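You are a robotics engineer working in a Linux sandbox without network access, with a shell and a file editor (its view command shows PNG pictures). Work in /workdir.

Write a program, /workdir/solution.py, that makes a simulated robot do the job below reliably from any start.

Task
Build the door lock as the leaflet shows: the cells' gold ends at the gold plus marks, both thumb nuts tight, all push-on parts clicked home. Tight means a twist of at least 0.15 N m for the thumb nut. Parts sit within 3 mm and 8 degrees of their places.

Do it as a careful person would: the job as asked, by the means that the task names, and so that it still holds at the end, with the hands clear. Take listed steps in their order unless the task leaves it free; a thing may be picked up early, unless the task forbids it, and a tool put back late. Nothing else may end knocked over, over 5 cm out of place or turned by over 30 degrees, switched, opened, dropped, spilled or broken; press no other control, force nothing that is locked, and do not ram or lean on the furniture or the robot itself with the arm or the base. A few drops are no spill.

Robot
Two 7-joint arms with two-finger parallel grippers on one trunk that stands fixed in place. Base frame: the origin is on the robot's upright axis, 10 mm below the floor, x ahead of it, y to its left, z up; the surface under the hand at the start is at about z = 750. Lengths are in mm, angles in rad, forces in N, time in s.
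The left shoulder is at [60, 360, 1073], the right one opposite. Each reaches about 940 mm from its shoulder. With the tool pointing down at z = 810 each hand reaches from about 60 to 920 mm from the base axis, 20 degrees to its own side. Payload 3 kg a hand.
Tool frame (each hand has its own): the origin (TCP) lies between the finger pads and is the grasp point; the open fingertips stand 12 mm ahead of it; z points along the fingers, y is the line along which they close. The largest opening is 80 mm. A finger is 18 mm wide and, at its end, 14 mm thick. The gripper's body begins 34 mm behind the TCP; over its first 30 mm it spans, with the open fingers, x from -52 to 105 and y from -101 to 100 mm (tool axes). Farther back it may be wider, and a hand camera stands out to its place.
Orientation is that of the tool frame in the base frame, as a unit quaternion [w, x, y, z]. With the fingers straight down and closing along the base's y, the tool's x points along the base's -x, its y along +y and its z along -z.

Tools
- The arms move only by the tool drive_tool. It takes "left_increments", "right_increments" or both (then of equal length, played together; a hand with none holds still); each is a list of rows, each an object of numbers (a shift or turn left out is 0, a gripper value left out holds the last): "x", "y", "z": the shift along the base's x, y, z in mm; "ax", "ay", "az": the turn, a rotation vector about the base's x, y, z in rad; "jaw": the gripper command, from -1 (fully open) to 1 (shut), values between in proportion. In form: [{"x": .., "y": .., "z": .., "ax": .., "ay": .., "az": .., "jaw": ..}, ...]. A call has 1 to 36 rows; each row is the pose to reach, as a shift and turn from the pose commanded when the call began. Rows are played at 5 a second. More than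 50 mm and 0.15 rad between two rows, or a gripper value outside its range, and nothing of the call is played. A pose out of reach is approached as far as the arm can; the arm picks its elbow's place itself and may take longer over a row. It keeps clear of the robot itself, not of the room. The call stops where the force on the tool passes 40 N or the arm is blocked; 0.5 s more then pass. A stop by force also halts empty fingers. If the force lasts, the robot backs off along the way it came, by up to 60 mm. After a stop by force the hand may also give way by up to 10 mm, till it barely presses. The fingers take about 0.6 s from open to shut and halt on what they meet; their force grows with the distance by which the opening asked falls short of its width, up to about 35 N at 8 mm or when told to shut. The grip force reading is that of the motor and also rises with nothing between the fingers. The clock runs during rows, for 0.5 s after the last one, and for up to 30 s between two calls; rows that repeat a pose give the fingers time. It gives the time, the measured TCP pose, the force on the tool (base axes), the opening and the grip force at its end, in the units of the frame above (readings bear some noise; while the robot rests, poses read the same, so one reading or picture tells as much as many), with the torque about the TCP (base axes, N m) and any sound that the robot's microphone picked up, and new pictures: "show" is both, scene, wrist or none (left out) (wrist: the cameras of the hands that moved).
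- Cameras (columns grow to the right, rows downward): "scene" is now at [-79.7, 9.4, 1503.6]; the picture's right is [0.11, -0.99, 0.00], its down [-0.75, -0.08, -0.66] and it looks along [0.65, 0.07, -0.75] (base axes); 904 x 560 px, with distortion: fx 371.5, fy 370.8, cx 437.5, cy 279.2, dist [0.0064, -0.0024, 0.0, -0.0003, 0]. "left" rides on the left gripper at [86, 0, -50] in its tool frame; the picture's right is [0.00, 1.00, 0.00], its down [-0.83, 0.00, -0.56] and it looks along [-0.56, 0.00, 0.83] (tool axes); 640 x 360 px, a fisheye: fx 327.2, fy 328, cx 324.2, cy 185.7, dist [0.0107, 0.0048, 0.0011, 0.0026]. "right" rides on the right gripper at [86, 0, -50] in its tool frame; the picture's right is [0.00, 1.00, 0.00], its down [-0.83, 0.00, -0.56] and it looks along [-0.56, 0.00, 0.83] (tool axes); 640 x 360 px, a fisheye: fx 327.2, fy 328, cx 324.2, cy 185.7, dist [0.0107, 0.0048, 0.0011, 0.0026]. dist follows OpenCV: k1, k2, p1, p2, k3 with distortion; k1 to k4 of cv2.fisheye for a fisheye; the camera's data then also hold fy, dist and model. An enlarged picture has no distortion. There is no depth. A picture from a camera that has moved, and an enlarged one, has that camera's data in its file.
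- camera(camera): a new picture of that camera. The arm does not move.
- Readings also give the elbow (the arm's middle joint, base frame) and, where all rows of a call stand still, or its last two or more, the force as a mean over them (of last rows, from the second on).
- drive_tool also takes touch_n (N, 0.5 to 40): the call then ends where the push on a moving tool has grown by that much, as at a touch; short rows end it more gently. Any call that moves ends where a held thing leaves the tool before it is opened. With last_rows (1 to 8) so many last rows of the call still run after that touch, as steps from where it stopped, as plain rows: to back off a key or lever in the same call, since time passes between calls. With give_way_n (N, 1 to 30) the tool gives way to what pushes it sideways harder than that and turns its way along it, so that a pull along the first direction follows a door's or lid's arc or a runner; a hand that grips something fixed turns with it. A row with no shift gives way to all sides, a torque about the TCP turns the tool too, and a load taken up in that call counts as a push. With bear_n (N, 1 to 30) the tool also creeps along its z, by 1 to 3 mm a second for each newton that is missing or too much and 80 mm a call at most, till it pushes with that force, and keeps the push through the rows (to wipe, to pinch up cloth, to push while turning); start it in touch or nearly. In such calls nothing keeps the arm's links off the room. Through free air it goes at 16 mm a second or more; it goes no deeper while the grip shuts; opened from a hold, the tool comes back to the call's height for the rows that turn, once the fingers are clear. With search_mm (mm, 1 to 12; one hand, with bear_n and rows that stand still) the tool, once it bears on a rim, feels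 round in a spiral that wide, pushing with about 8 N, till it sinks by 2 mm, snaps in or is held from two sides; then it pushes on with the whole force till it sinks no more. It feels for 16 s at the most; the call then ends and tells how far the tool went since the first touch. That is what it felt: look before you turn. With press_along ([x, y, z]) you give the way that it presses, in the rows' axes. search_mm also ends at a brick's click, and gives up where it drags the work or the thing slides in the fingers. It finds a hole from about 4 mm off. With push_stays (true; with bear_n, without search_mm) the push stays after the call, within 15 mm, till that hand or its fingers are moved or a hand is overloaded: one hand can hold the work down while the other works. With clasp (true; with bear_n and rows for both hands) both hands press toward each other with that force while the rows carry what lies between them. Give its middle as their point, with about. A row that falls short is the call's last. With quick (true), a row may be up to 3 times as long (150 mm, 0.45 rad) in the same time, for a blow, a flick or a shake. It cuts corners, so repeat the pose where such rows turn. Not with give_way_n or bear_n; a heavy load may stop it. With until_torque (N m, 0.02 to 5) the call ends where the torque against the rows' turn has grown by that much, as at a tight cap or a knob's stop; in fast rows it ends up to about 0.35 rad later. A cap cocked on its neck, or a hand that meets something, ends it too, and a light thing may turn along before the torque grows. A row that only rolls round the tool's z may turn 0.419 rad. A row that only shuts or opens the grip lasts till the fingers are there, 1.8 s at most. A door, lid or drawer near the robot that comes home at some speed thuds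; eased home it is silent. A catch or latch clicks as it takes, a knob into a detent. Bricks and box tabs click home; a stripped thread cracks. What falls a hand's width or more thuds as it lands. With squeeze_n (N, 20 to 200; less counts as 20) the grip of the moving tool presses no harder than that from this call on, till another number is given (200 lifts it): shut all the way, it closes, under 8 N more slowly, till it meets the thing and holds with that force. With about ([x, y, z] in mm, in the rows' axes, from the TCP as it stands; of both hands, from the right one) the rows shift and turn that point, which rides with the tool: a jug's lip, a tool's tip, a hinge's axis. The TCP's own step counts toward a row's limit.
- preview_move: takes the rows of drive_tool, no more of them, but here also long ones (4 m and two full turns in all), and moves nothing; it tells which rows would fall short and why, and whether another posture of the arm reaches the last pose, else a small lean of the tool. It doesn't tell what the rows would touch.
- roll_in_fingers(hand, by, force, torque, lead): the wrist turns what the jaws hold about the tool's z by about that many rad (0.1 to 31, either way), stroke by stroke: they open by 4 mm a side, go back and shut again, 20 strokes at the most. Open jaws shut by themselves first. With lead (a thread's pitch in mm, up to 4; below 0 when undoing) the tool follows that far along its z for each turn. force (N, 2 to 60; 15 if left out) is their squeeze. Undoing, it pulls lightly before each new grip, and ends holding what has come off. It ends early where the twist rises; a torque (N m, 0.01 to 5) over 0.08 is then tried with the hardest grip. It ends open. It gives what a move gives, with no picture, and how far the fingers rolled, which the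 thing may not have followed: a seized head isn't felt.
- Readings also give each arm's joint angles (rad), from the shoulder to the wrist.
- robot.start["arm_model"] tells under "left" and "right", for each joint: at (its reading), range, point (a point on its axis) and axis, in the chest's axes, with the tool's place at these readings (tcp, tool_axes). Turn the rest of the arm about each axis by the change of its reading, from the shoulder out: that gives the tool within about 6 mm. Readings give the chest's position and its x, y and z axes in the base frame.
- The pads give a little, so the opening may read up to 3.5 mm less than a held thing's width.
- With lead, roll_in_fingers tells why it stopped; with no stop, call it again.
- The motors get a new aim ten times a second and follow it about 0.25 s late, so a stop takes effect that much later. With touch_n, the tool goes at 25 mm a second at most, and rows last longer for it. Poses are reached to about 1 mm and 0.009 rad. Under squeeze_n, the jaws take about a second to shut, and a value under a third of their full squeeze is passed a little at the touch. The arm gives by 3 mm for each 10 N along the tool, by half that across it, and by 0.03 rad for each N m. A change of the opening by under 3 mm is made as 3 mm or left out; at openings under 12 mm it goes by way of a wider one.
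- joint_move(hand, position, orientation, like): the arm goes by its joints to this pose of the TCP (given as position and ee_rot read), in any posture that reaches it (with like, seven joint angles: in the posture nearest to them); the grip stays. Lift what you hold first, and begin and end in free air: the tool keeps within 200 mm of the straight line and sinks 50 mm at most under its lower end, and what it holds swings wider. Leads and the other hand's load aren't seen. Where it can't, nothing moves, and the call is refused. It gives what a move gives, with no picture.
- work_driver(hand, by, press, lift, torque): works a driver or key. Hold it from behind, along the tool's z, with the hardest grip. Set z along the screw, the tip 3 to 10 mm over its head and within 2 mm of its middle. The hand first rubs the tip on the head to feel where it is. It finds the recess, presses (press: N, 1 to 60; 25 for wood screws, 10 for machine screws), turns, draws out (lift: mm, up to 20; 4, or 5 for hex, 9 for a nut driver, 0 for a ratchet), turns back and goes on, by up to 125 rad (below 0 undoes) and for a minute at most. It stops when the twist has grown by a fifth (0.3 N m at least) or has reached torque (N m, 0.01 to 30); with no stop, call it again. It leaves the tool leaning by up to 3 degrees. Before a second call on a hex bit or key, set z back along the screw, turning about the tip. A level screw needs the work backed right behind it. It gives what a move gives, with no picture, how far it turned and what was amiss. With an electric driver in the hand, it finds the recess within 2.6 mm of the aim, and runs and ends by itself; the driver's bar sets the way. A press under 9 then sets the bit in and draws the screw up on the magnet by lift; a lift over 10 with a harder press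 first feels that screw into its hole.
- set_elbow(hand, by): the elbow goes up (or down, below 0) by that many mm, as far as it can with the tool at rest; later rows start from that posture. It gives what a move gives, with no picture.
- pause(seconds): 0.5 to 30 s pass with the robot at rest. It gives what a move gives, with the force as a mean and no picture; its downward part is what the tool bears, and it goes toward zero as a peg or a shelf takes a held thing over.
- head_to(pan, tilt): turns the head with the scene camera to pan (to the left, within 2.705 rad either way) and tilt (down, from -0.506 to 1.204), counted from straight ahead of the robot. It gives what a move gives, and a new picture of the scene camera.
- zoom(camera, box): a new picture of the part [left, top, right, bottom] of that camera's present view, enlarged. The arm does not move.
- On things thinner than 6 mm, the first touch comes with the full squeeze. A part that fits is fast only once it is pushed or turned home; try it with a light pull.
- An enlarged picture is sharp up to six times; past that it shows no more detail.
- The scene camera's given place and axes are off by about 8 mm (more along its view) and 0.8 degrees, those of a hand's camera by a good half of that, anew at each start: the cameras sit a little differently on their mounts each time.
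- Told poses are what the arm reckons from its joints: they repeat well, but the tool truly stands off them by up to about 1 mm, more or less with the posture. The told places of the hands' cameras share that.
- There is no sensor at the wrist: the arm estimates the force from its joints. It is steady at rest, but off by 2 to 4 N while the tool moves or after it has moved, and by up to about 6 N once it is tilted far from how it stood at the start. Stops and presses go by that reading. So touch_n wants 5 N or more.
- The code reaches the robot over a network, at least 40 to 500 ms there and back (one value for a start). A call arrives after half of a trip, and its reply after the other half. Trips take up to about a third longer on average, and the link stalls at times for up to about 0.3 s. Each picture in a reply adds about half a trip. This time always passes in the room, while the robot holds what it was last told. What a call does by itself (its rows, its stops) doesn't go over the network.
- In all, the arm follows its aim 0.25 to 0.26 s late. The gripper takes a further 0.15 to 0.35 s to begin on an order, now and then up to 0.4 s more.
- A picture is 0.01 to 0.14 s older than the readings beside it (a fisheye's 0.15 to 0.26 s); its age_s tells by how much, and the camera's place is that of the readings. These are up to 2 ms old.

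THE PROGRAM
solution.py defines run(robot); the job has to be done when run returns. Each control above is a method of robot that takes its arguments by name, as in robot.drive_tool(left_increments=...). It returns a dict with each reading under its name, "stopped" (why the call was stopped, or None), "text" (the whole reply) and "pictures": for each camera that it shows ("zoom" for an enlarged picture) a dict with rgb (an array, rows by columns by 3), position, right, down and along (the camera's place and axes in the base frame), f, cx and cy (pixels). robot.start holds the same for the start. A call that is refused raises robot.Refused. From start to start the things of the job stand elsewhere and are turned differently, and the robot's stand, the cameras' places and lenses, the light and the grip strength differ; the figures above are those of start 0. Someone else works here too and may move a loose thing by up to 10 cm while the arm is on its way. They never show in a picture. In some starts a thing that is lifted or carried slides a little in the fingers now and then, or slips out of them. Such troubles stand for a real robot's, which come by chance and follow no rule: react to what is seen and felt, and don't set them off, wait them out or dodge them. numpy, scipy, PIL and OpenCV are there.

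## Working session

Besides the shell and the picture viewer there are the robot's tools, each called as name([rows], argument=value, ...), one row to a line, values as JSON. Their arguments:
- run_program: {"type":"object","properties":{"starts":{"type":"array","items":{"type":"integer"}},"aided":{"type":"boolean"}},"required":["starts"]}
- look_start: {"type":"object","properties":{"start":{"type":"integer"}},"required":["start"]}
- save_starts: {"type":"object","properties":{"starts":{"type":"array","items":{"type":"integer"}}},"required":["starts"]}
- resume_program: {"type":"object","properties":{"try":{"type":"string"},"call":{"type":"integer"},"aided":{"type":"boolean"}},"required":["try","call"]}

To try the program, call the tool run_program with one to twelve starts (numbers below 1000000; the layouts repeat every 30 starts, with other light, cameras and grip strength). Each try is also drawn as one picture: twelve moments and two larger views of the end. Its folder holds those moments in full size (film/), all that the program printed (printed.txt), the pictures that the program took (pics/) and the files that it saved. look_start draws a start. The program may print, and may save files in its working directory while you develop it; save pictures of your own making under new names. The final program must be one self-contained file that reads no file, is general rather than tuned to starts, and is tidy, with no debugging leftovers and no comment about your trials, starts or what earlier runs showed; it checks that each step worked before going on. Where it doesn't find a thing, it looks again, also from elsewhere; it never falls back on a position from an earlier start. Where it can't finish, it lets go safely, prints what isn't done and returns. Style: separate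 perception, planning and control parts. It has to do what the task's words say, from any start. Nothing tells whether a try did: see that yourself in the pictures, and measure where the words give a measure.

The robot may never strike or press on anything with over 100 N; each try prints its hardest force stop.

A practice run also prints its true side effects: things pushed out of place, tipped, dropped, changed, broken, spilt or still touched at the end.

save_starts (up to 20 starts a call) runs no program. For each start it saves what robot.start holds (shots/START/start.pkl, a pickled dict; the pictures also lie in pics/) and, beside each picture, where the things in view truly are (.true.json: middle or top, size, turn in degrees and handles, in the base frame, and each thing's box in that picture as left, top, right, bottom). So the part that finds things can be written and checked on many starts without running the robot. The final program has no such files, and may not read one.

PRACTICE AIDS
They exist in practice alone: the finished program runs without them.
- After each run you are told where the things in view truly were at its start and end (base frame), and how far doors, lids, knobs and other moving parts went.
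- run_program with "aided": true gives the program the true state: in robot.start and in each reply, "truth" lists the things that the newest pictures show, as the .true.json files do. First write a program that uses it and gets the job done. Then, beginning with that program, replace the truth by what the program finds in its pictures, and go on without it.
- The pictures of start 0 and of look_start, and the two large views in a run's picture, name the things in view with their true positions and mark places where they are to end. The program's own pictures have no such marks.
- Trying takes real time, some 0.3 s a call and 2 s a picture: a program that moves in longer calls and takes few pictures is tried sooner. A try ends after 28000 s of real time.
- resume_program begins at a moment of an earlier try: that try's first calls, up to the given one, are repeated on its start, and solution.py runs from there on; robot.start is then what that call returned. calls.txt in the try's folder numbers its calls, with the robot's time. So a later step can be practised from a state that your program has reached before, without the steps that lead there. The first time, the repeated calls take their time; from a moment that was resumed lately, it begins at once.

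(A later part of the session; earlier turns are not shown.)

View /tmp/a.png

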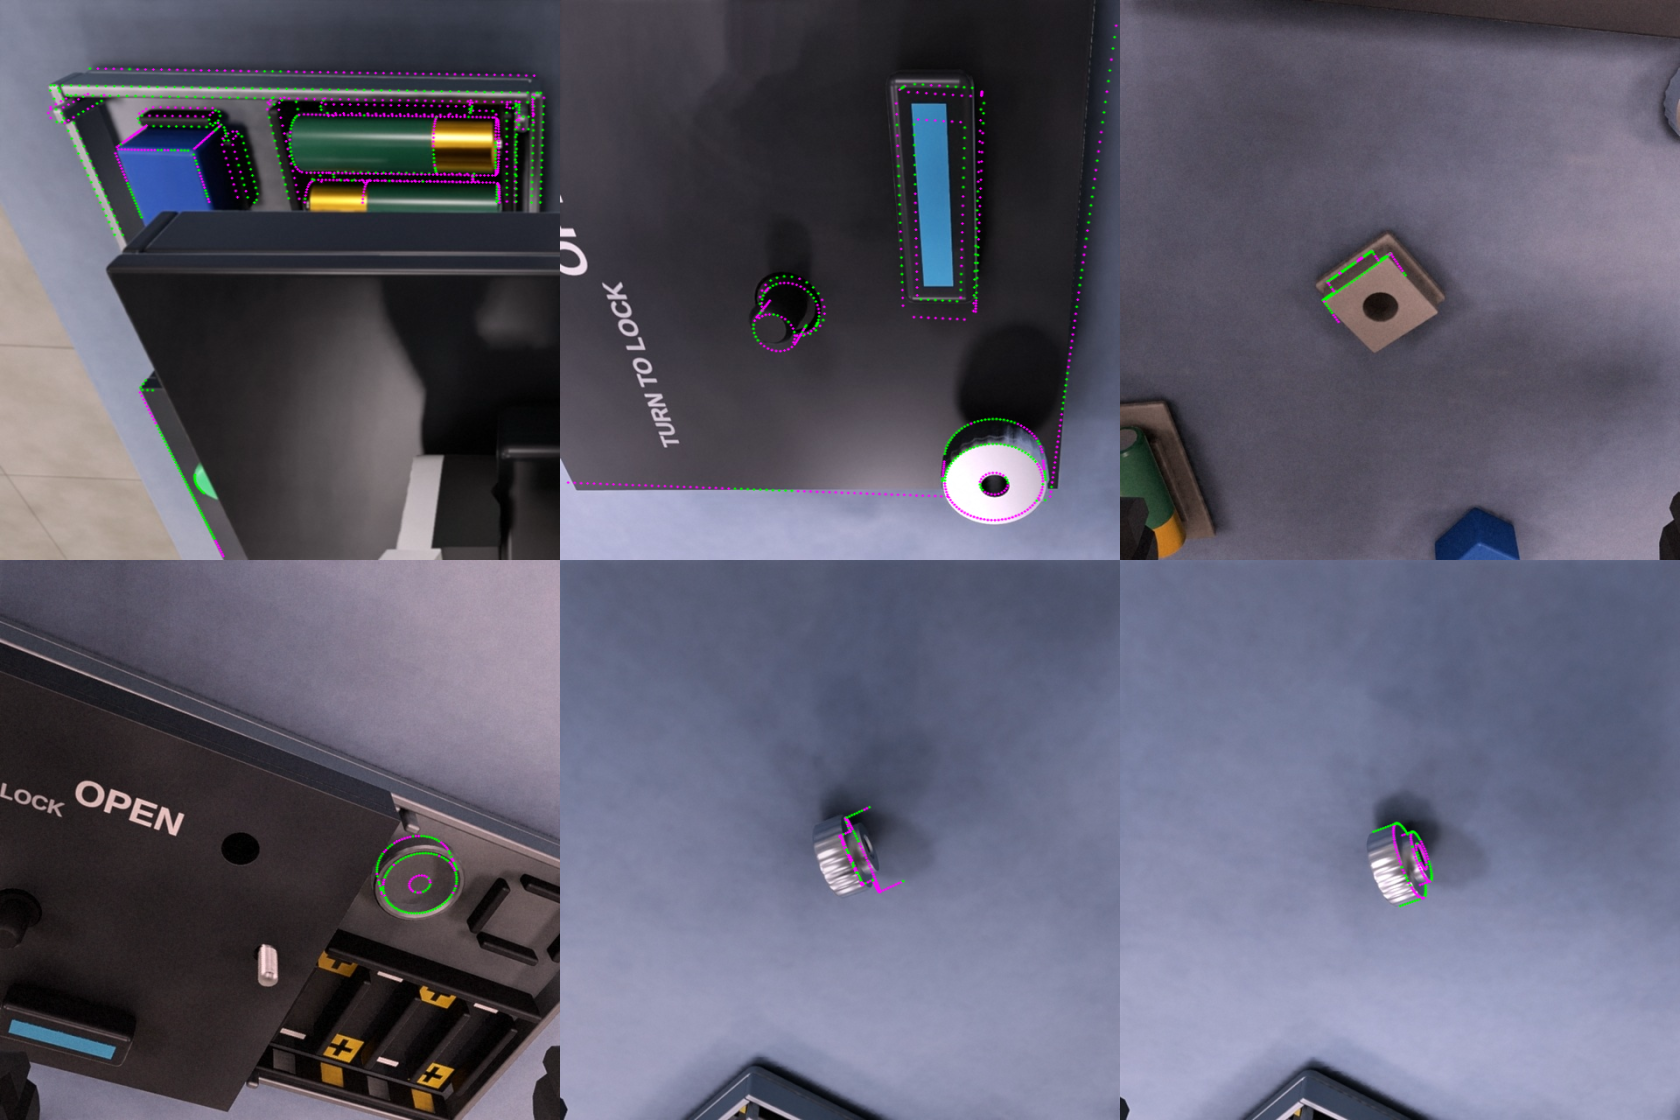

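```bash
cd /workdir && wc -l src/*.py && cat src/p_job.py
```

```text
   122 src/a_head.py
   285 src/b_shape.py
   227 src/c_parts.py
   275 src/d_view.py
   182 src/e_survey.py
    76 src/f_calib.py
   126 src/f_search.py
   123 src/g_scene.py
   396 src/h_reach.py
   172 src/m_control.py
   418 src/p_job.py
  2402 total

# =====================================================================================
# Job
# =====================================================================================

@dataclass
class Load:
    """A part in an arm's fingers."""
    arm: Arm
    part: Part
    hold: np.ndarray        # the part's pose in the tool's frame
    width: float

    @property
    def body(self):
        return self.part.body.at(self.arm.pose @ self.hold)

    def tool_for(self, goal):
        return goal @ inverse(self.hold)


class Job:
    ATTEMPTS = 9
    FIRM_PUSH, DRAGGING_PUSH = 33.0, 9.0
    STROKE, TIGHT_TWIST = 4.2, 0.17
    HEAD_AIMS = ((0, 0.8), (0.15, 0.76), (-0.15, 0.84))

    def __init__(self, robot):
        self.rig, self.scene = Rig(robot), Scene()
        self.head = Head(self.rig)
        self.arms = {arm.reach: arm for arm in (Arm(self.rig, "left"), Arm(self.rig, "right"))}
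        self.load = None
        self.snapped, self.doubted = set(), set()
        self.surveys = 0

    @property
    def planner(self):
        return Planner(self.scene, list(self.arms))

    def run(self):
        undone = ["the whole job"]
        if self.persist("finding the case", self.get_ready):
            undone = [seat.kind.name for seat in self.scene.seats]
            for seat in self.scene.seats:
                if not self.persist(f"fitting the {seat.kind.name}", partial(self.install, seat)):
                    break
                undone.pop(0)
        self.persist("clearing the hands", self.withdraw, looking=False)
        print("Not done: " + ", ".join(undone) if undone else "The door lock is built.")

    def persist(self, name, step, looking=True):
        """Tries a step until it works, with free hands and a new look at the table after each setback."""
        for attempt in range(self.ATTEMPTS):
            try:
                if attempt and looking and self.scene.seats:
                    self.survey()
                step()
                return True
            except Setback as setback:
                print(f"Setback in {name}: {setback}")
        return False

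    # Looking

    def survey(self):
        self.withdraw()
        view = self.head.look(*self.HEAD_AIMS[self.surveys % len(self.HEAD_AIMS)])
        self.surveys += 1
        self.scene.take_in(view)
        if not self.scene.lock:
            raise Setback("the case is not in sight")
        return view

    def get_ready(self):
        """Finds the case, learns from it the parts' size and how the cameras sit, and then finds the parts."""
        scene, overview = self.scene, self.survey()
        seen = scene.lock.body
        (first, views), (second, more_views) = (self.calibrate(arm, overview, seen) for arm in self.arms.values())
        if norm(first.position - second.position) > 5 or abs(first.scale - second.scale) > 0.015:
            raise Setback("the hands' cameras disagree about the case")
        case = Body(seen.shape, nudged(first.pose, offset(first.pose, second.pose) / 2), (first.scale + second.scale) / 2)
        self.head.camera.mount_error = fit_head_mount(overview, seen, case)
        scene.level, scene.scale = case.position[2], case.scale
        scene.seats = leaflet_seats(plus_ends(views + more_views, case))
        scene.take_in(View(overview.picture, self.head.camera))
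        scene.lock.body = case

    def calibrate(self, arm, overview, seen):
        """Calibrates a hand's camera on its fingers and the case. Returns the case and the views of it."""
        views = []
        for height in (220, 120):
            strain, tool = self.planner.viewpoint(arm.reach, seen.position, height)
            if strain < np.inf:
                self.travel(arm, tool, 80)
                views.append(arm.look(seen.corners, 5))
        on_case = [lock_on(view, seen, 40) for view in views]
        pads = [apply(arm.pose, list(product((-9, 9), (38 * side, 58 * side), (-6, 12)))) for side in (-1, 1)]
        on_fingers = [lock_on(View(arm.look(pad, 25).picture, arm.camera), arm.fingers, 14) for pad in pads]
        if not views or not all(on_case + on_fingers):
            raise Setback(f"the {arm.name} camera does not make out the case and the fingers")
        arm.camera.mount_error, case = fit_mount(on_fingers, arm.fingers, on_case, seen)
        views = [View(view.picture, arm.camera, view.blockers) for view in views]
        arm.camera.white *= grey_of(views[-1], case) / grey_of(overview, seen)
        return case, views

    def look_at(self, arm, part, margin=10):
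        others = [other.body for other in [self.scene.lock] + self.scene.loose if other is not part]
        near = [body for body in others if norm(body.middle - part.body.middle) < body.radius + part.body.radius + 40]
        return arm.look(part.body.corners, margin).behind(*near)

    def find_part(self, arm, part):
        """Makes sure that the part is about where it was seen, and notes where exactly. Returns the view."""
        view = self.look_at(arm, part, 35)
        seen = spot(view, part.kind, [part.body], 12)
        if seen.support + 0.3 * seen.colour < 0.75:
            raise Setback(f"the {part.kind.name} is not where it was")
        part.body = part.kind.alike(seen.body, part.body.pose)
        if part.kind is SENSOR:
            part.body = foot_first(view, part.body)
        return view

    def landmarks(self, point):
        """The edge points of the lock by which a point of it is found."""
        lock = self.scene.lock.body
        edges = lock.to_world(lock.shape.edges[:, :3])
        return edges[np.linalg.norm((edges - point)[:, :2], axis=1) < 85]

    def find_lock(self, arm, point, *blockers):
        """Notes where exactly the lock is, by its edges round the point."""
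        if not self.scene.follow_lock(arm.look(self.landmarks(point)).behind(*blockers), point):
            raise Setback("the case is not where it was")

    def seek(self):
        """Looks for the stray part with a hand's camera, from several sides and in one place after another."""
        scene, size = self.scene, Hunt.RADIUS + self.scene.stray.body.radius
        for place in scene.hideouts():
            (reach, tools), views = self.planner.views_round(place, 40 + size), []
            for tool in tools:
                self.travel(self.arms[reach], tool, 80)
                views.append(self.arms[reach].look(place + np.vstack([ring(size, -15, 12), ring(size, 25, 12)]), 0))
            if len(views) > 1:
                if len(self.landmarks(place)) > 600:
                    scene.follow_lock(views[-1], place)
                known = [part.body for part in [scene.lock] + scene.loose if part not in scene.doubles()]
                part = Hunt(views, scene.stray, known, scene.level).near(place)
                if part.support > 0.56 and part.colour > 0.5:
                    return scene.found(part)
        raise Setback(f"no {scene.stray.kind.name} is in sight")

    # Moving

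    def travel(self, arm, tool, opening=None):
        """Takes the empty hand to a pose, by a way above all things, after the other one has made room."""
        for other in self.arms.values():
            if other is not arm:
                self.park(other)
        track = self.planner.route(arm.reach, arm.aim, tool, HOVER, 35)
        arm.glide(track[0], *track, tool, opening=opening, step=46)

    def park(self, arm):
        if norm(offset(arm.aim, arm.rest)) > 5:
            track = self.planner.route(arm.reach, arm.aim, arm.rest, HOVER + 20, 35)
            arm.glide(track[0], *track, step=46)
            arm.settle()

    def withdraw(self):
        """Puts down what is held and takes both hands away."""
        load, scene = self.load, self.scene
        if load and load.part is not scene.lock:
            scene.stray = load.part
        if load and load.arm.shut() and load.arm.grips:
            self.put_aside()
        elif load:
            load.part.body = load.body.at(shifted(load.body.pose, 20 * unit(load.part.body.middle - load.body.middle)))
        self.load = scene.held = None
        for arm in self.arms.values():
            if arm.grips:
                arm.open(arm.width + LEAVING_GAP)
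            self.park(arm)

    def take(self, move):
        """Grips the move's part. Returns False if it lies so differently that the move has to be planned anew."""
        arm, part, grip = self.arms[move.reach], move.part, move.grip
        planned = part.body.pose
        self.travel(arm, shifted(planned @ grip.pose, Z * HOVER), grip.opening + 14)
        above = self.find_part(arm, part)
        if norm(offset(planned, part.body.pose)[3:]) > 0.25 or not arm.reach.allows(part.body.pose @ grip.pose):
            return False
        tool = part.body.pose @ grip.pose
        arm.glide(shifted(tool, 32 * unit(Z - tool[2, 1] * tool[:3, 1])), opening=grip.opening, step=12)
        arm.glide(tool, step=5, touch_n=10)
        part.body, _ = fit_body([above, self.look_at(arm, part)], part.body, (2, 2, 2, 0.002, 0.002, 0.03))
        if norm(offset(arm.aim, part.body.pose @ grip.pose)[:3]) > 1.0:
            arm.glide(part.body.pose @ grip.pose, step=2, touch_n=10)
        width = arm.shut()
        hold = inverse(arm.pose) @ part.body.pose
        hold[1, 3] -= (hold @ grip.pose)[1, 3]
        if not -4 < width - grip.width < 1.5:
            arm.open(grip.opening)
            raise Setback(f"the fingers did not close on the {part.kind.name} as they should")
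        self.load, self.scene.held = Load(arm, part, hold, width), part
        self.see_load()
        return True

    def see_load(self):
        """Notes how the load sits in the fingers: as before, slid down, or else. Returns the support for that."""
        load, before = self.load, self.load.body
        if not load.arm.grips:
            raise Setback(f"the {load.part.kind.name} slipped out of the fingers")
        view, pads = load.arm.look(before.corners, 15), load.arm.pose @ pose(Z * 7)
        fits = [fit_body([view], before, spreads, pads) for spreads in
                ((0.6, 0.4, 0.2, 0.01, 0.015, 0.02), (0.6, 0.4, 3, 0.01, 0.03, 0.02), (3, 0.4, 3, 0.02, 0.12, 0.05))]
        body, share = fits[np.argmax([share - 0.04 * k for k, (_, share) in enumerate(fits)])]
        load.hold = inverse(load.arm.pose) @ body.pose
        return share

    def carry(self, tool):
        """Carries the load, low over the table, to that pose of the tool or as far above it as need be."""
        arm, body = self.load.arm, self.load.part.body.at(self.load.hold)
        track = self.planner.route(arm.reach, arm.aim, tool, 10 + 0.2 * body.radius, 16, [body.lattice()])
        arm.glide(track[0], *track, step=21)

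    def release(self):
        arm, self.load, self.scene.held = self.load.arm, None, None
        arm.open(arm.width + LEAVING_GAP + 1)
        arm.rise(HOVER)

    def set_down(self, tool):
        """Sets the load on the table, with the tool about at that pose."""
        arm, part = self.load.arm, self.load.part
        self.carry(shifted(tool, Z * 20))
        arm.lower(arm.aim[2, 3] - tool[2, 3] + 3)
        self.see_load()
        body = self.load.body
        part.body = (body.levelled() if tilt_of(body.pose) < 0.4 else body).resting_on(self.scene.level)
        self.release()

    def put_aside(self):
        load = self.load
        tool = self.planner.aside(load.arm.reach, load.part, load.body, Grip(inverse(load.hold), load.width, gap=14))
        if tool is None:
            raise Setback(f"there is no place for the {load.part.kind.name}")
        self.set_down(tool)

    def drag(self, move):
        """Draws the part over the table under the shut fingertips."""
        arm, part = self.arms[move.reach], move.part
        way = move.goal[:3, 3] - part.body.position
        tool = part.body.pose @ move.grip.pose
        self.travel(arm, shifted(tool, Z * HOVER + way / 2), 40)
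        before = part.body.middle
        self.find_part(arm, part)
        arm.shut()
        tool = shifted(tool, part.body.middle - before)
        arm.glide(shifted(tool, Z * 15), shifted(tool, Z * 4), step=12)
        if not arm.lower(14):
            raise Setback(f"the fingertips do not meet the {part.kind.name}")
        arm.follow([shifted(arm.aim, way * share - Z * self.DRAGGING_PUSH / arm.STIFFNESS) for share in np.linspace(0, 1, 16)])
        arm.rise(HOVER)
        part.body = part.body.at(shifted(part.body.pose, way))

    def carry_out(self, move):
        if not move.grip.width:
            self.drag(move)
        elif self.take(move):
            self.insert(move) if move.seat else self.set_down(move.goal @ move.grip.pose)

    # Building

    def install(self, seat):
        scene = self.scene
        if seat not in scene.filled and not scene.parts_for(seat):
            scene.stray = Part(seat.kind, Body(seat.kind.shape, seat.pose_in(scene.lock.body), scene.scale))
        if not scene.stray and (move := self.planner.lock_move()):
            self.carry_out(move)
        for count in range(8):
            if scene.stray and not (count and scene.stray.body.is_upright):
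                self.seek()
                scene.adopt(seat)
            if seat in scene.filled:
                return self.secure(seat)
            move = cheapest((self.planner.next_move(part, seat) for part in scene.parts_for(seat)), among=1)
            if move is None:
                break
            self.carry_out(move)
        raise Setback(f"no way was found to bring the {seat.kind.name} to its seat")

    def sighting_pose(self, tool, point):
        """A pose near this one from which the load does not hide the lock round the point."""
        def in_sight(trial):
            return np.sum(self.load.arm.sees(self.landmarks(point), trial, [self.load.body.at(trial @ self.load.hold)]))

        trials = [tool @ pose(Y * shift) for shift in (0, 30, -30, 60, -60, 90, -90)]
        return max([tool, *filter(self.load.arm.reach.allows, trials)], key=lambda trial: min(in_sight(trial), 900))

    def insert(self, move):
        """Sets the load into its seat, pressing it in where it resists."""
        arm, seat, load, scene = self.load.arm, move.seat, self.load, self.scene
        turned = flat_pose(0, 0, 0, offset(seat.pose_in(scene.lock.body), move.goal)[5])
        entry, snaps = seat.entry * scene.scale, self.rig.snaps
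        for shift in (0, 0.9, -0.9):
            self.carry(self.sighting_pose(shifted(load.tool_for(move.goal), Z * (entry + 12)), move.goal[:3, 3]))
            if self.see_load() < 0.6 or tilt_of(load.hold @ move.grip.pose) > 0.15 or abs(arm.width - load.width) > 1.5:
                raise Setback(f"the {seat.kind.name} slid in the fingers")
            self.find_lock(arm, move.goal[:3, 3], load.body)
            home = load.tool_for(seat.pose_in(scene.lock.body) @ turned) @ pose(X * shift)
            above = shifted(home, Z * (arm.aim[2, 3] - home[2, 3]))
            arm.glide(above, above, shifted(home, Z * (entry + 3)), step=10)
            if self.sink(arm, seat, home, snaps):
                break
            arm.rise(entry + 5, step=8)
        else:
            raise Setback(f"the {seat.kind.name} does not go into its seat")
        if self.rig.snaps > snaps:
            self.snapped.add(seat)
        scene.fill(seat, load.part, offset(scene.lock.body.pose, seat.pose_in(scene.lock.body) @ turned)[5])
        self.release()

    def sink(self, arm, seat, home, snaps):
        """Lowers the load toward its home. Returns whether it went in far enough to be let go."""
        def height():
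            return arm.pose[2, 3] - home[2, 3]

        arm.lower(height() + 3)
        if seat.fit == SNAP and not seat.short:
            if height() < 5:
                arm.press(self.FIRM_PUSH)
            return self.rig.snaps > snaps or height() < 2
        enough = {LOOSE: 2.5, SNAP: seat.short + 0.7, TIGHT: seat.short + 2.5, THREAD: 7 * self.scene.scale}[seat.fit]
        for force in (9, 16):
            if height() > enough:
                arm.press(force)
                arm.lower(height() + 3)
        return height() <= enough

    def secure(self, seat):
        """Fastens and checks a seated part. One that fails twice is to be taken out and fitted anew."""
        try:
            if seat.fit == THREAD:
                self.tighten(seat)
            elif seat.fit != LOOSE and seat not in self.snapped:
                self.push_home(seat)
            self.inspect(seat)
        except Setback:
            if seat in self.doubted and seat not in self.snapped:
                self.scene.empty(seat)
            self.doubted ^= {seat}
            raise

    def visit(self, seat, opening):
        """Brings a hand above the seat, if none is there, and finds the lock. Returns the arm."""
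        top = self.scene.seated(seat).to_world(Z * seat.kind.shape.corners[:, 2].max())
        arm = min(self.arms.values(), key=lambda arm: norm(arm.aim[:3, 3] - top))
        if norm(arm.aim[:3, 3] - top) > 2 * HOVER:
            reach, tool = self.planner.pose_over(top)
            arm = self.arms[reach]
            self.travel(arm, shifted(tool, Z * HOVER), opening)
        self.find_lock(arm, top)
        return arm

    def push_home(self, seat):
        """Pushes a seated part down with the shut fingers, and feels whether it is level with its seat."""
        arm, snaps = self.visit(seat, 40), self.rig.snaps
        top = self.scene.seated(seat).to_world(Z * seat.kind.shape.corners[:, 2].max())
        home = tool_pose(top + Z * FINGERTIP, heading_of(arm.aim))
        arm.shut()
        arm.glide(shifted(home, Z * (seat.entry + 3)), step=12)
        arm.lower(seat.entry + 6)
        arm.press(self.FIRM_PUSH)
        height = arm.pose[2, 3] - home[2, 3]
        arm.rise(15, step=10)
        arm.glide(shifted(home, Z * 45), opening=40, step=15)
        if self.rig.snaps > snaps:
            self.snapped.add(seat)
        elif seat.fit == SNAP:
            raise Setback(f"the {seat.kind.name} did not click")
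        elif height > 1.8:
            raise Setback(f"the {seat.kind.name} stands {height:.1f} mm too high")

    def inspect(self, seat):
        arm = self.visit(seat, 40)
        expected = self.scene.seated(seat)
        view = arm.look(expected.corners, 15).behind(*self.scene.neighbours(seat))
        body, share = fit_body([view], expected, (0.5, 0.5, 0.3, 0.01, 0.01, 0.02))
        if share < 0.55 or colour_match(view, seat.kind, body) < 0.4 or norm(body.position - expected.position) > 2.5:
            raise Setback(f"the {seat.kind.name} does not show in its seat")

    def tighten(self, seat):
        """Runs the nut down, stroke by stroke, till it is seen to sink no more; then has the wrist prove the twist."""
        arm, scale = self.visit(seat, 40), self.scene.scale
        home, levels = self.scene.seated(seat), []
        nut = home.at(shifted(home.pose, Z * 3))
        opening, grip = NUT.width * scale + 12, Z * (NUT.tips * scale + FINGERTIP)
        arm.roll(-self.STROKE / 2 - arm.reach.coordinates(arm.aim)[3])
        arm.glide(arm.reach.twisted(nut.position + grip, -self.STROKE / 2), opening=opening, step=10)
        while True:
            before = arm.look(nut.corners, 25)
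            arm.roll(self.STROKE)
            nut, share = fit_body([before, arm.look(nut.corners, 25)], nut, (1.5, 1.5, 1 if levels else 3, 0.005, 0.005, 0.001))
            if share < 0.55:
                raise Setback("the thumb nut does not show on its stud")
            levels.append(nut.position[2] - home.position[2])
            arm.glide(arm.reach.twisted(nut.position + grip, self.STROKE / 2))
            stalled = len(levels) > 2 and levels[-3] - levels[-1] < 0.3 and levels[-1] < 1.8
            if (tight := stalled and arm.twist(self.TIGHT_TWIST)) or len(levels) > 20:
                break
            if stalled:
                arm.glide(arm.reach.twisted(nut.position + grip, self.STROKE / 2), opening=opening)
            arm.shut()
            arm.roll(-self.STROKE, -PITCH * self.STROKE / FULL_TURN * (levels[-1] > 0.8))
            arm.open(opening)
        arm.rise(HOVER)
        if not tight:
            raise Setback("the thumb nut is not tight")


def run(robot):
    Job(robot).run()
```

```bash
cd /workdir && cat src/m_control.py
```

```text
# =====================================================================================
# Control
# =====================================================================================

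class Setback(Exception):
    """A step did not go as planned; the job looks again and takes it up anew."""


class Rig:
    """The robot, with its latest readings and a count of the snaps that it has heard."""

    def __init__(self, robot):
        self.robot, self.reading, self.snaps = robot, robot.start, 0

    def move(self, control, **arguments):
        try:
            self.reading = getattr(self.robot, control)(**arguments)
        except self.robot.Refused as refusal:
            raise Setback(f"a move was refused: {refusal}")
        sounds = [line for line in self.reading["text"].splitlines() if line.startswith("heard")]
        self.snaps += any("snap" in line or "click" in line for line in sounds)
        return self.reading

    def zoom(self, camera, box):
        return self.robot.zoom(camera=camera, box=[float(edge) for edge in box])["pictures"]["zoom"]


class Head:
    def __init__(self, rig):
        self.rig, self.camera = rig, Camera()

    def look(self, pan, tilt):
        """A view of the whole table, joined from enlarged pictures."""
        lens = self.rig.move("head_to", pan=pan, tilt=tilt)["pictures"]["scene"]
        columns = np.linspace(*np.clip(lens["cx"] + lens["f"] * np.array((-0.94, 0.94)), 3, lens["rgb"].shape[1] - 3), 5)
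        rows = lens["cy"] + lens["f"] * np.linspace(-0.27, 0.33, 3)
        boxes = [(left - 3, top - 2, right + 3, bottom + 2)
                 for left, right in zip(columns, columns[1:]) for top, bottom in zip(rows, rows[1:])]
        return View(stitch([self.rig.zoom("scene", box) for box in boxes]), self.camera)


class Arm:
    """One arm with its gripper and its camera."""
    STIFFNESS = 2.7         # N for each mm by which the aim lies below what the tool presses on
    SIDE_GIVE = 0.15        # mm by which the arm gives to a side force of 1 N

    def __init__(self, rig, name):
        self.rig, self.name = rig, name
        side = 1 if name == "left" else -1
        self.reach, self.camera = Reach(side), Camera()
        self.rest, self.rest_joints = tool_pose((420, 500 * side, 1120), 0.0), None
        self.aim = self.pose        # the pose last commanded, from which rows count
        self.is_shut = False
        self.lens = rig.reading["pictures"][name]
        self.mount = inverse(self.pose) @ View(self.lens, self.camera).told

    def read(self, name):
        return np.array(self.rig.reading[f"{self.name}_{name}"], float)

    @property
    def pose(self):
        return pose(self.read("position"), Rotation.from_quat(np.roll(self.read("ee_rot"), -1)).as_matrix())

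    @property
    def width(self):
        return float(self.read("width"))

    @property
    def grips(self):
        return self.is_shut and self.width > 2.5

    @property
    def fingers(self):
        return Body(fingers_shape(self.width), self.pose)

    def _pixels(self, points, camera):
        local = apply(inverse(camera), points)
        angle = np.arctan2(np.linalg.norm(local[:, :2], axis=1), local[:, 2])
        return (self.lens["cx"], self.lens["cy"]) + self.lens["f"] * angle[:, None] * unit(local[:, :2])

    def sees(self, points, tool, blockers):
        """Which of the points the camera would show with the tool at that pose."""
        camera = nudged(tool @ self.mount, self.camera.mount_error)
        pixels = self._pixels(points, camera)
        hidden = np.any([blocker.hides(points, camera[:3, 3], -0.25) for blocker in blockers], axis=0)
        return np.all((pixels > 0) & (pixels < self.lens["rgb"].shape[1::-1]), axis=1) & ~hidden

    def look(self, points, margin=10):
        """An enlarged view round the points."""
        pixels = self._pixels(points, nudged(self.pose @ self.mount, self.camera.mount_error))
        size = np.array(self.lens["rgb"].shape[1::-1])
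        low, high = np.clip(pixels.min(axis=0), 0, size), np.clip(pixels.max(axis=0), 0, size)
        half = np.clip((high - low) / 2 + margin, 50, (230, size[1] / 2 - 1))
        middle = np.clip((low + high) / 2, half, size - half)
        return View(self.rig.zoom(self.name, np.r_[middle - half, middle + half]), self.camera, [self.fingers])

    def _drive(self, changes, opening=None, **guards):
        """Plays shifts and turns from the aim. Returns why the arm stopped short, or None."""
        jaw = {} if opening is None else {"jaw": float(np.clip(1 - opening / 40, -1, 1))}
        rows = [dict(zip(("x", "y", "z", "ax", "ay", "az"), change.tolist()), **jaw) for change in changes]
        stopped = self.rig.move("drive_tool", **{f"{self.name}_increments": rows}, **guards)["stopped"]
        self.is_shut, last = self.is_shut if opening is None else opening == 0, changes[-1]
        self.aim = self.pose if stopped else pose(self.aim[:3, 3] + last[:3], turn(last[3:]) @ self.aim[:3, :3])
        return stopped

    def follow(self, poses, opening=None, **guards):
        for first in range(0, len(poses), 21):
            changes = [np.r_[target[:3, 3] - self.aim[:3, 3], turn_vector(target @ inverse(self.aim))]
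                       for target in poses[first:first + 21]]
            if stopped := self._drive(changes, opening, **guards):
                return stopped

    def glide(self, *targets, opening=None, step=40.0, **guards):
        """Moves through free air by way of the targets, and checks the arrival."""
        for _ in range(3):
            poses = [tool for start, end in zip((self.aim, *targets), targets) for tool in self.reach.path(start, end, step)]
            if stopped := self.follow(poses + poses[-1:], opening, **guards):
                raise Setback(f"the {self.name} arm was stopped: {stopped}")
            miss = offset(self.aim, self.pose)
            if norm(miss[:3]) < 1.5 and norm(miss[3:]) < 0.02:
                return
            self.aim, targets = self.pose, targets[-1:]
        raise Setback(f"the {self.name} arm fell short of its aim")

    def settle(self):
        """At rest, takes up the posture that the arm first had there, since the elbow wanders during work."""
        if self.rest_joints is None:
            self.rest_joints = self.read("joint angles")
        if np.abs(self.read("joint angles") - self.rest_joints).max() > 0.5:
            self.rig.move("joint_move", hand=self.name, position=self.rest[:3, 3].tolist(), like=self.rest_joints.tolist(),
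                          orientation=np.roll(Rotation.from_matrix(self.rest[:3, :3]).as_quat(), 1).tolist())
            self.aim = self.pose

    def rise(self, height, step=20.0):
        self.glide(shifted(self.aim, Z * height), step=step)

    def open(self, opening):
        self._drive([np.zeros(6)], opening)

    def shut(self):
        self.open(0)
        return self.width

    def lower(self, depth):
        """Goes down slowly till it touches something. Returns whether it did."""
        return bool(self.follow([shifted(self.aim, -Z * step) for step in np.arange(1, depth + 1)], touch_n=7))

    def press(self, force):
        """Presses down harder by steps, giving way to the side, till the force is reached or something snaps; then lets up."""
        at_rest, snaps = self.read("ft_force"), self.rig.snaps
        for _ in range(9):
            push = self.read("ft_force") - at_rest
            if self.rig.snaps > snaps or push[2] > force - 1.5:
                break
            step = np.r_[self.SIDE_GIVE * push[:2], -min(3, (force - push[2]) / self.STIFFNESS)]
            if self.follow([shifted(self.aim, step)]):
                break
        self.follow([self.pose])

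    def roll(self, angle, rise=0.0):
        """Turns the hand about the upright through the TCP."""
        shares = np.linspace(0, 1, int(abs(angle) / 0.39) + 2)[1:]
        if stopped := self._drive([np.r_[Z * rise, Z * angle] * share for share in shares]):
            raise Setback(f"the {self.name} arm was stopped: {stopped}")

    def twist(self, torque):
        """Turns what is between the fingers clockwise and lets go. Returns whether it withstood the torque."""
        reply = self.rig.move("roll_in_fingers", hand=self.name, by=4.0, torque=torque, lead=PITCH)
        self.aim = self.pose
        return "torque asked for" in (reply["stopped"] or "")
```

```bash
cd /workdir && cat src/g_scene.py src/f_search.py
```

```text
class Scene:
    """What is known of the table: the lock as far as it is built, the loose parts, and all else that stands there."""

    def __init__(self):
        self.level, self.scale = 750.0, None
        self.lock = None
        self.seats, self.filled = [], {}        # filled holds the yaw in the case of each seated part
        self.loose, self.clutter, self.leaflet = [], [], []
        self.held = None
        self.stray = None                       # a part that may have fallen, as it was last seen
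        self.table_rim = np.array(grid((300, 900), (-600, 600), self.level))

    def lock_kind(self):
        """The case together with the parts in it."""
        members, patches = [], {}
        placed = [(seat.kind, flat_pose(*seat.place[:3], yaw)) for seat, yaw in self.filled.items()]
        for kind, frame in [(CASE, np.eye(4))] + placed:
            members.append(kind.shape.placed(frame))
            for name in CASE.patches:
                patches.setdefault(name, []).extend(apply(frame, np.reshape(kind.patches.get(name, []), (-1, 3))))
        return replace(CASE, shape=Group(members), patches=patches)

    def _remodel(self):
        self.lock.kind = self.lock_kind()
        self.lock.body = replace(self.lock.body, shape=self.lock.kind.shape)

    def fill(self, seat, part, yaw):
        self.filled[seat], self.stray = yaw, None
        self.loose.remove(part)
        self._remodel()

    def empty(self, seat):
        """Counts the seat's part as a stray one. If it should have clicked, it may be upside down."""
        body = self.seated(seat)
        self.stray = Part(seat.kind, body.flipped() if seat.fit == SNAP else body)
        del self.filled[seat]
        self._remodel()

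    def adopt(self, seat):
        """Counts the stray part as seated if it lies in the seat."""
        miss = offset(seat.pose_in(self.lock.body), self.stray.body.pose)
        askew = wrap(miss[5], seat.kind.symmetry) if seat.kind.symmetry else 0.0
        high = miss[2] > (2 if seat.fit == LOOSE else seat.entry)
        if self.stray.body.is_upright and norm(miss[:2]) < 2 and abs(askew) < 0.06 and not high:
            self.fill(seat, self.stray, offset(self.lock.body.pose, self.stray.body.pose)[5] - askew)

    def follow_lock(self, view, point):
        """Notes where exactly the lock is, by a view of it round the point. Returns whether it showed."""
        frame, lock = pose(point), self.lock.body
        lock = lock.at(flat_pose(*lock.position[:2], self.level, yaw_of(lock.pose)))
        guesses = [lock.at(nudged(frame, np.r_[0, 0, 0, Z * yaw]) @ inverse(frame) @ lock.pose) for yaw in np.arange(-5, 6) * 0.02]
        fits = [fit_body([view], guess, (1.5, 1.5, 0.7, 0.003, 0.003, 0.015), frame)
                for guess in (lock, search_level(view, guesses, 10)[0][1])]
        body, share = fits[1] if fits[1][1] > fits[0][1] + 0.01 else fits[0]
        if share > 0.5:
            lock = body.at(flat_pose(*body.position, yaw_of(body.pose)))
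            self.lock.body = lock.at(shifted(lock.pose, point - lock.to_world(body.to_own(point))))
        return share > 0.5

    def seated(self, seat):
        """The body of the part that fills the seat."""
        lock = self.lock.body
        place = flat_pose(*np.multiply(seat.place[:3], lock.scale), self.filled[seat])
        return Body(seat.kind.shape, lock.pose @ place, lock.scale)

    def neighbours(self, seat):
        """The bodies of the lock other than the seat's own part."""
        return [replace(self.lock.body, shape=CASE.shape)] + [self.seated(other) for other in self.filled if other is not seat]

    def take_in(self, view):
        """Finds everything anew in a view of the whole table."""
        survey = Survey(view, self.level)
        scales = [self.scale] if self.scale else (0.92, 0.96, 1, 1.04, 1.08)
        locks = survey.find([self.lock_kind()], scales)
        wanted = [seat.kind for seat in self.seats if seat not in self.filled]
        covers = [kind for kind in wanted if kind in (GEAR_COVER, CELL_COVER)]
        self.loose = survey.find(covers, scales) + survey.find([kind for kind in wanted if kind not in covers], scales)
        self.clutter, self.leaflet, self.table_rim = survey.clutter(), survey.leaflet, survey.table_rim
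        self.lock = locks[0] if locks else self.lock

    def parts_for(self, seat):
        """The parts that can fill the seat. A stray one has to be dealt with before all others."""
        parts = [part for part in self.loose if part.kind is seat.kind]
        return [self.stray] if self.stray else sorted(parts, key=lambda part: -part.merit)

    def doubles(self):
        """The loose parts of which one may be the stray one: those of its kind, unless one of these is missing."""
        parts = [part for part in self.loose if part.kind is self.stray.kind]
        return parts if len(parts) == sum(seat.kind is self.stray.kind for seat in self.seats if seat not in self.filled) else []

    def hideouts(self):
        """The places to look for the stray part, the likeliest first."""
        def by_distance(points):
            return sorted(points, key=lambda point: norm(point - last))

        last, places = self.stray.body.middle, []
        sighted = [part.body.middle for part in self.doubles()]
        unexplained = [body.middle for body in self.clutter]
        in_lock = self.lock.body.to_world(grid((-70, 0, 70), (-28, 28), 0))
        for place in by_distance(sighted)[:1] + by_distance([*unexplained, *in_lock, last]):
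            if all(norm((place - other)[:2]) > 25 for other in places):
                places.append(np.r_[place[:2], self.level + 15])
        return places

    def found(self, part):
        """Notes where the stray part is."""
        if self.doubles():
            self.loose.remove(min(self.doubles(), key=lambda double: norm(double.body.middle - part.body.middle)))
        if part.body.is_upright:
            part.body = part.body.levelled()
        self.loose.append(part)
        self.stray = part

    def bodies(self, but=None):
        """What stands on the table."""
        return [part.body for part in [self.lock] + self.loose if part not in (None, but, self.held)] + self.clutter + self.leaflet

    def around(self, part):
        """The bodies that a hand at the part has to mind; what the part rests on is below the fingers."""
        outline = part.body.skin[::5]
        return [body for body in self.bodies() if body not in self.clutter or body.distance(outline) > 5]



def orientations(kind, step):
    """Rotations, about step apart, that cover all the ways in which a part of the kind can lie."""
    def round_about(angle, length):
        return stations(0, length + 1e-6, step)[:-1] * angle / (length + 1e-6)

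    pitches, spins = stations(0, np.pi / 2, step), (0, HALF_TURN)
    if kind is not CELL:
        pitches, spins = np.r_[pitches, np.pi / 2 + pitches[1:]], round_about(kind.symmetry, kind.symmetry)
    return [Rotation.from_euler("ZYZ", (yaw, pitch, spin)).as_matrix()
            for pitch in pitches for yaw in round_about(FULL_TURN, FULL_TURN * np.sin(pitch)) for spin in spins]


def leading(scored, count, apart):
    """The bodies of the best (score, body) pairs, as far as they are apart from each other."""
    kept = []
    for _, body in sorted(scored, key=lambda pair: -pair[0]):
        if len(kept) < count and all(apart(body, other) for other in kept):
            kept.append(body)
    return kept


def fit_apart(views, body):
    """Fits the body to views from different postures of the arm, which disagree a little. Returns the views made to agree, and it."""
    for shift, angle in ((1.0, 0.08), (0.4, 0.03)):
        frame = pose(body.middle)
        misses = np.array([fit_body([view], body, (shift,) * 3 + (angle / 3,) * 3, frame)[0].middle for view in views]) - body.middle
        views = [view.moved(misses.mean(axis=0) - miss) for view, miss in zip(views, misses)]
        body = body.at(shifted(body.pose, misses.mean(axis=0)))
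        body, _ = fit_body(views, body, (0.3,) * 3 + (angle,) * 3, frame)
    return views, body


class ClueMap(EdgeMap):
    """An edge map for the search for one kind. Its colours count too; edges that known bodies account for count little."""

    def __init__(self, view, shrink, reach, kind, known):
        super().__init__(view, shrink, reach)
        coloured = np.float32(has_colour(view.smooth / view.camera.white, kind.patches))
        coloured = cv2.resize(coloured, None, fx=1 / self.shrink, fy=1 / self.shrink, interpolation=cv2.INTER_AREA)
        self.tint = np.pad(coloured, (self.reach, self.reach + 2))
        borders = np.abs(cv2.GaussianBlur(self.tint, (0, 0), 1.5) - 0.5) < 0.3 * set(kind.patches).isdisjoint(CASE.patches)
        for body in known:
            cells = self._cells(body, 9000) + (0, self.reach, self.reach)
            layer, u, v = cells[~borders[cells[:, 2], cells[:, 1]]].T
            for turned, right, down in product((-1, 0, 1), repeat=3):
                near = (layer + turned) % self.DIRECTIONS, v + down, u + right
                self.layers[near] = np.minimum(self.layers[near], 0.15)

    def scores(self, body):
        pixels = self.view.project(body.skin[::len(body.shape.skin) // 50 | 1])
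        cells = np.clip(pixels, 0, self.view.size - 1) // self.shrink
        return super().scores(body) + 0.4 * self._tally(self.tint[None], np.c_[0 * cells[:, 0], cells].astype(int))


class Hunt:
    """The search, in views from several sides, for a part that may lie any way up among the known bodies."""
    RADIUS, HEIGHT = 50, 48

    def __init__(self, views, lost, known, level):
        self.views, self.kind, self.last, self.known, self.level = views, lost.kind, lost.body, known, level
        self.grain = max(1.0, lost.body.radius / 13)
        self.sketch = replace(lost.body, shape=lost.body.shape.blank()) if lost.kind.teeth else lost.body

    def _slider(self, middle, radius, heights, grain):
        """A function that tries the part, in a given rotation, at every place near middle, and gives the best score and body."""
        span = stations(-radius, radius, 0.8 * grain)
        places = np.array(list(product(middle[0] + span, middle[1] + span, stations(*heights, 1.2 * grain))))
        lookups = []
        for view in self.views:
            shifts = view.project(places) - view.project(middle)
            clues = ClueMap(view, grain / view.pixel_size(middle), np.abs(shifts).max(), self.kind, self.known)
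            lookups.append((clues, *(np.round(shifts / clues.shrink).astype(int) + clues.reach).T))

        def slide(rotation):
            body = self.sketch.at(pose(rotation=rotation[:3, :3]))
            body = body.at(shifted(body.pose, middle - body.middle))
            scores = sum(clues.scores(body)[v, u] for clues, u, v in lookups)
            scores[places[:, 2] < middle[2] - body.bottom + self.level - 2 * grain] = 0
            return scores.max(), body.at(shifted(body.pose, places[scores.argmax()] - middle))

        return slide

    def _apart(self, body, other):
        return norm(offset(self.kind.alike(body, other.pose).pose, other.pose)[3:]) > 0.4

    def _guesses(self, middle):
        """The likeliest few ways for the part to lie about there."""
        doubt, random = 0.55 * self.last.radius, np.random.default_rng(0)
        slide = self._slider(middle, doubt, (middle[2] - doubt, middle[2] + doubt), self.grain)
        scored = [slide(rotation) for rotation in orientations(self.kind, 0.35)]
        for count, spread in ((20, 0.12), (10, 0.06)):
            jolts = [np.eye(3), *turn(random.normal(0, spread, (20, 3)))]
            scored = [slide(jolt @ body.pose[:3, :3]) for body in leading(scored, count, self._apart) for jolt in jolts]
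        return leading(scored, 4, self._apart)

    def _examine(self, guess):
        """Fits the guess. Returns how much speaks for it, and the part."""
        views, spreads = [view.behind(*self.known) for view in self.views], (self.grain,) * 3 + (0.08,) * 3
        fits = [fit_body(views, self.last.at(guess.pose @ flat_pose(0, 0, 0, k * self.kind.repeat / 3)), spreads, pose(guess.middle))
                for k in range(3 if self.kind.teeth else 1)]
        views, body = fit_apart(views, max(fits, key=lambda fit: fit[1])[0])
        share = support([match_edges(view, body, 0.3) for view in views], body)
        quality = (share + np.mean([clarity(view, body) for view in views])) / 2
        inside = body.middle + 0.7 * (body.skin[::9] - body.middle)
        tinted = np.mean([has_colour(view.colours(view.project(inside)) / view.camera.white, self.kind.patches) for view in views])
        colour = (tinted + np.mean([colour_match(view, self.kind, body, unseen=tinted) for view in views])) / 2
        in_sight = np.mean([len(view.edges_of(body)[0]) for view in views]) / len(body.shape.edges)
        overlap = -min(body.bottom - self.level + 1, -1.5, *(other.distance(body.skin[::3]) for other in self.known)) - 1.5
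        evidence = 2 * in_sight * (quality - 0.45) + 0.5 * colour - 0.05 * overlap
        return evidence, Part(self.kind, self.kind.alike(body, self.last.pose), quality - 0.05 * overlap, colour)

    def near(self, point):
        """The likeliest sighting of the part near the point: lying anyhow, or that turned over, or upright."""
        def likeliest():
            return max(tried, key=lambda pair: pair[0])[1]

        rough, fine = (self._slider(point, self.RADIUS, (self.level, self.level + self.HEIGHT), grain)
                       for grain in (1.8 * self.grain, self.grain))
        places = leading(map(rough, orientations(self.kind, 0.53)), 2, lambda a, b: norm(a.middle - b.middle) > 0.8 * a.radius)
        tried = [self._examine(guess) for place in places for guess in self._guesses(place.middle)]
        turned_over = [fine(likeliest().body.flipped(k * np.pi / 2).pose)[1] for k in (1, 2, 3)]
        upright = leading((fine(turn(Z * yaw)) for yaw in stations(0, self.kind.symmetry, 0.1)), 2, self._apart)
        tried += map(self._examine, turned_over + upright)
        return likeliest()
```

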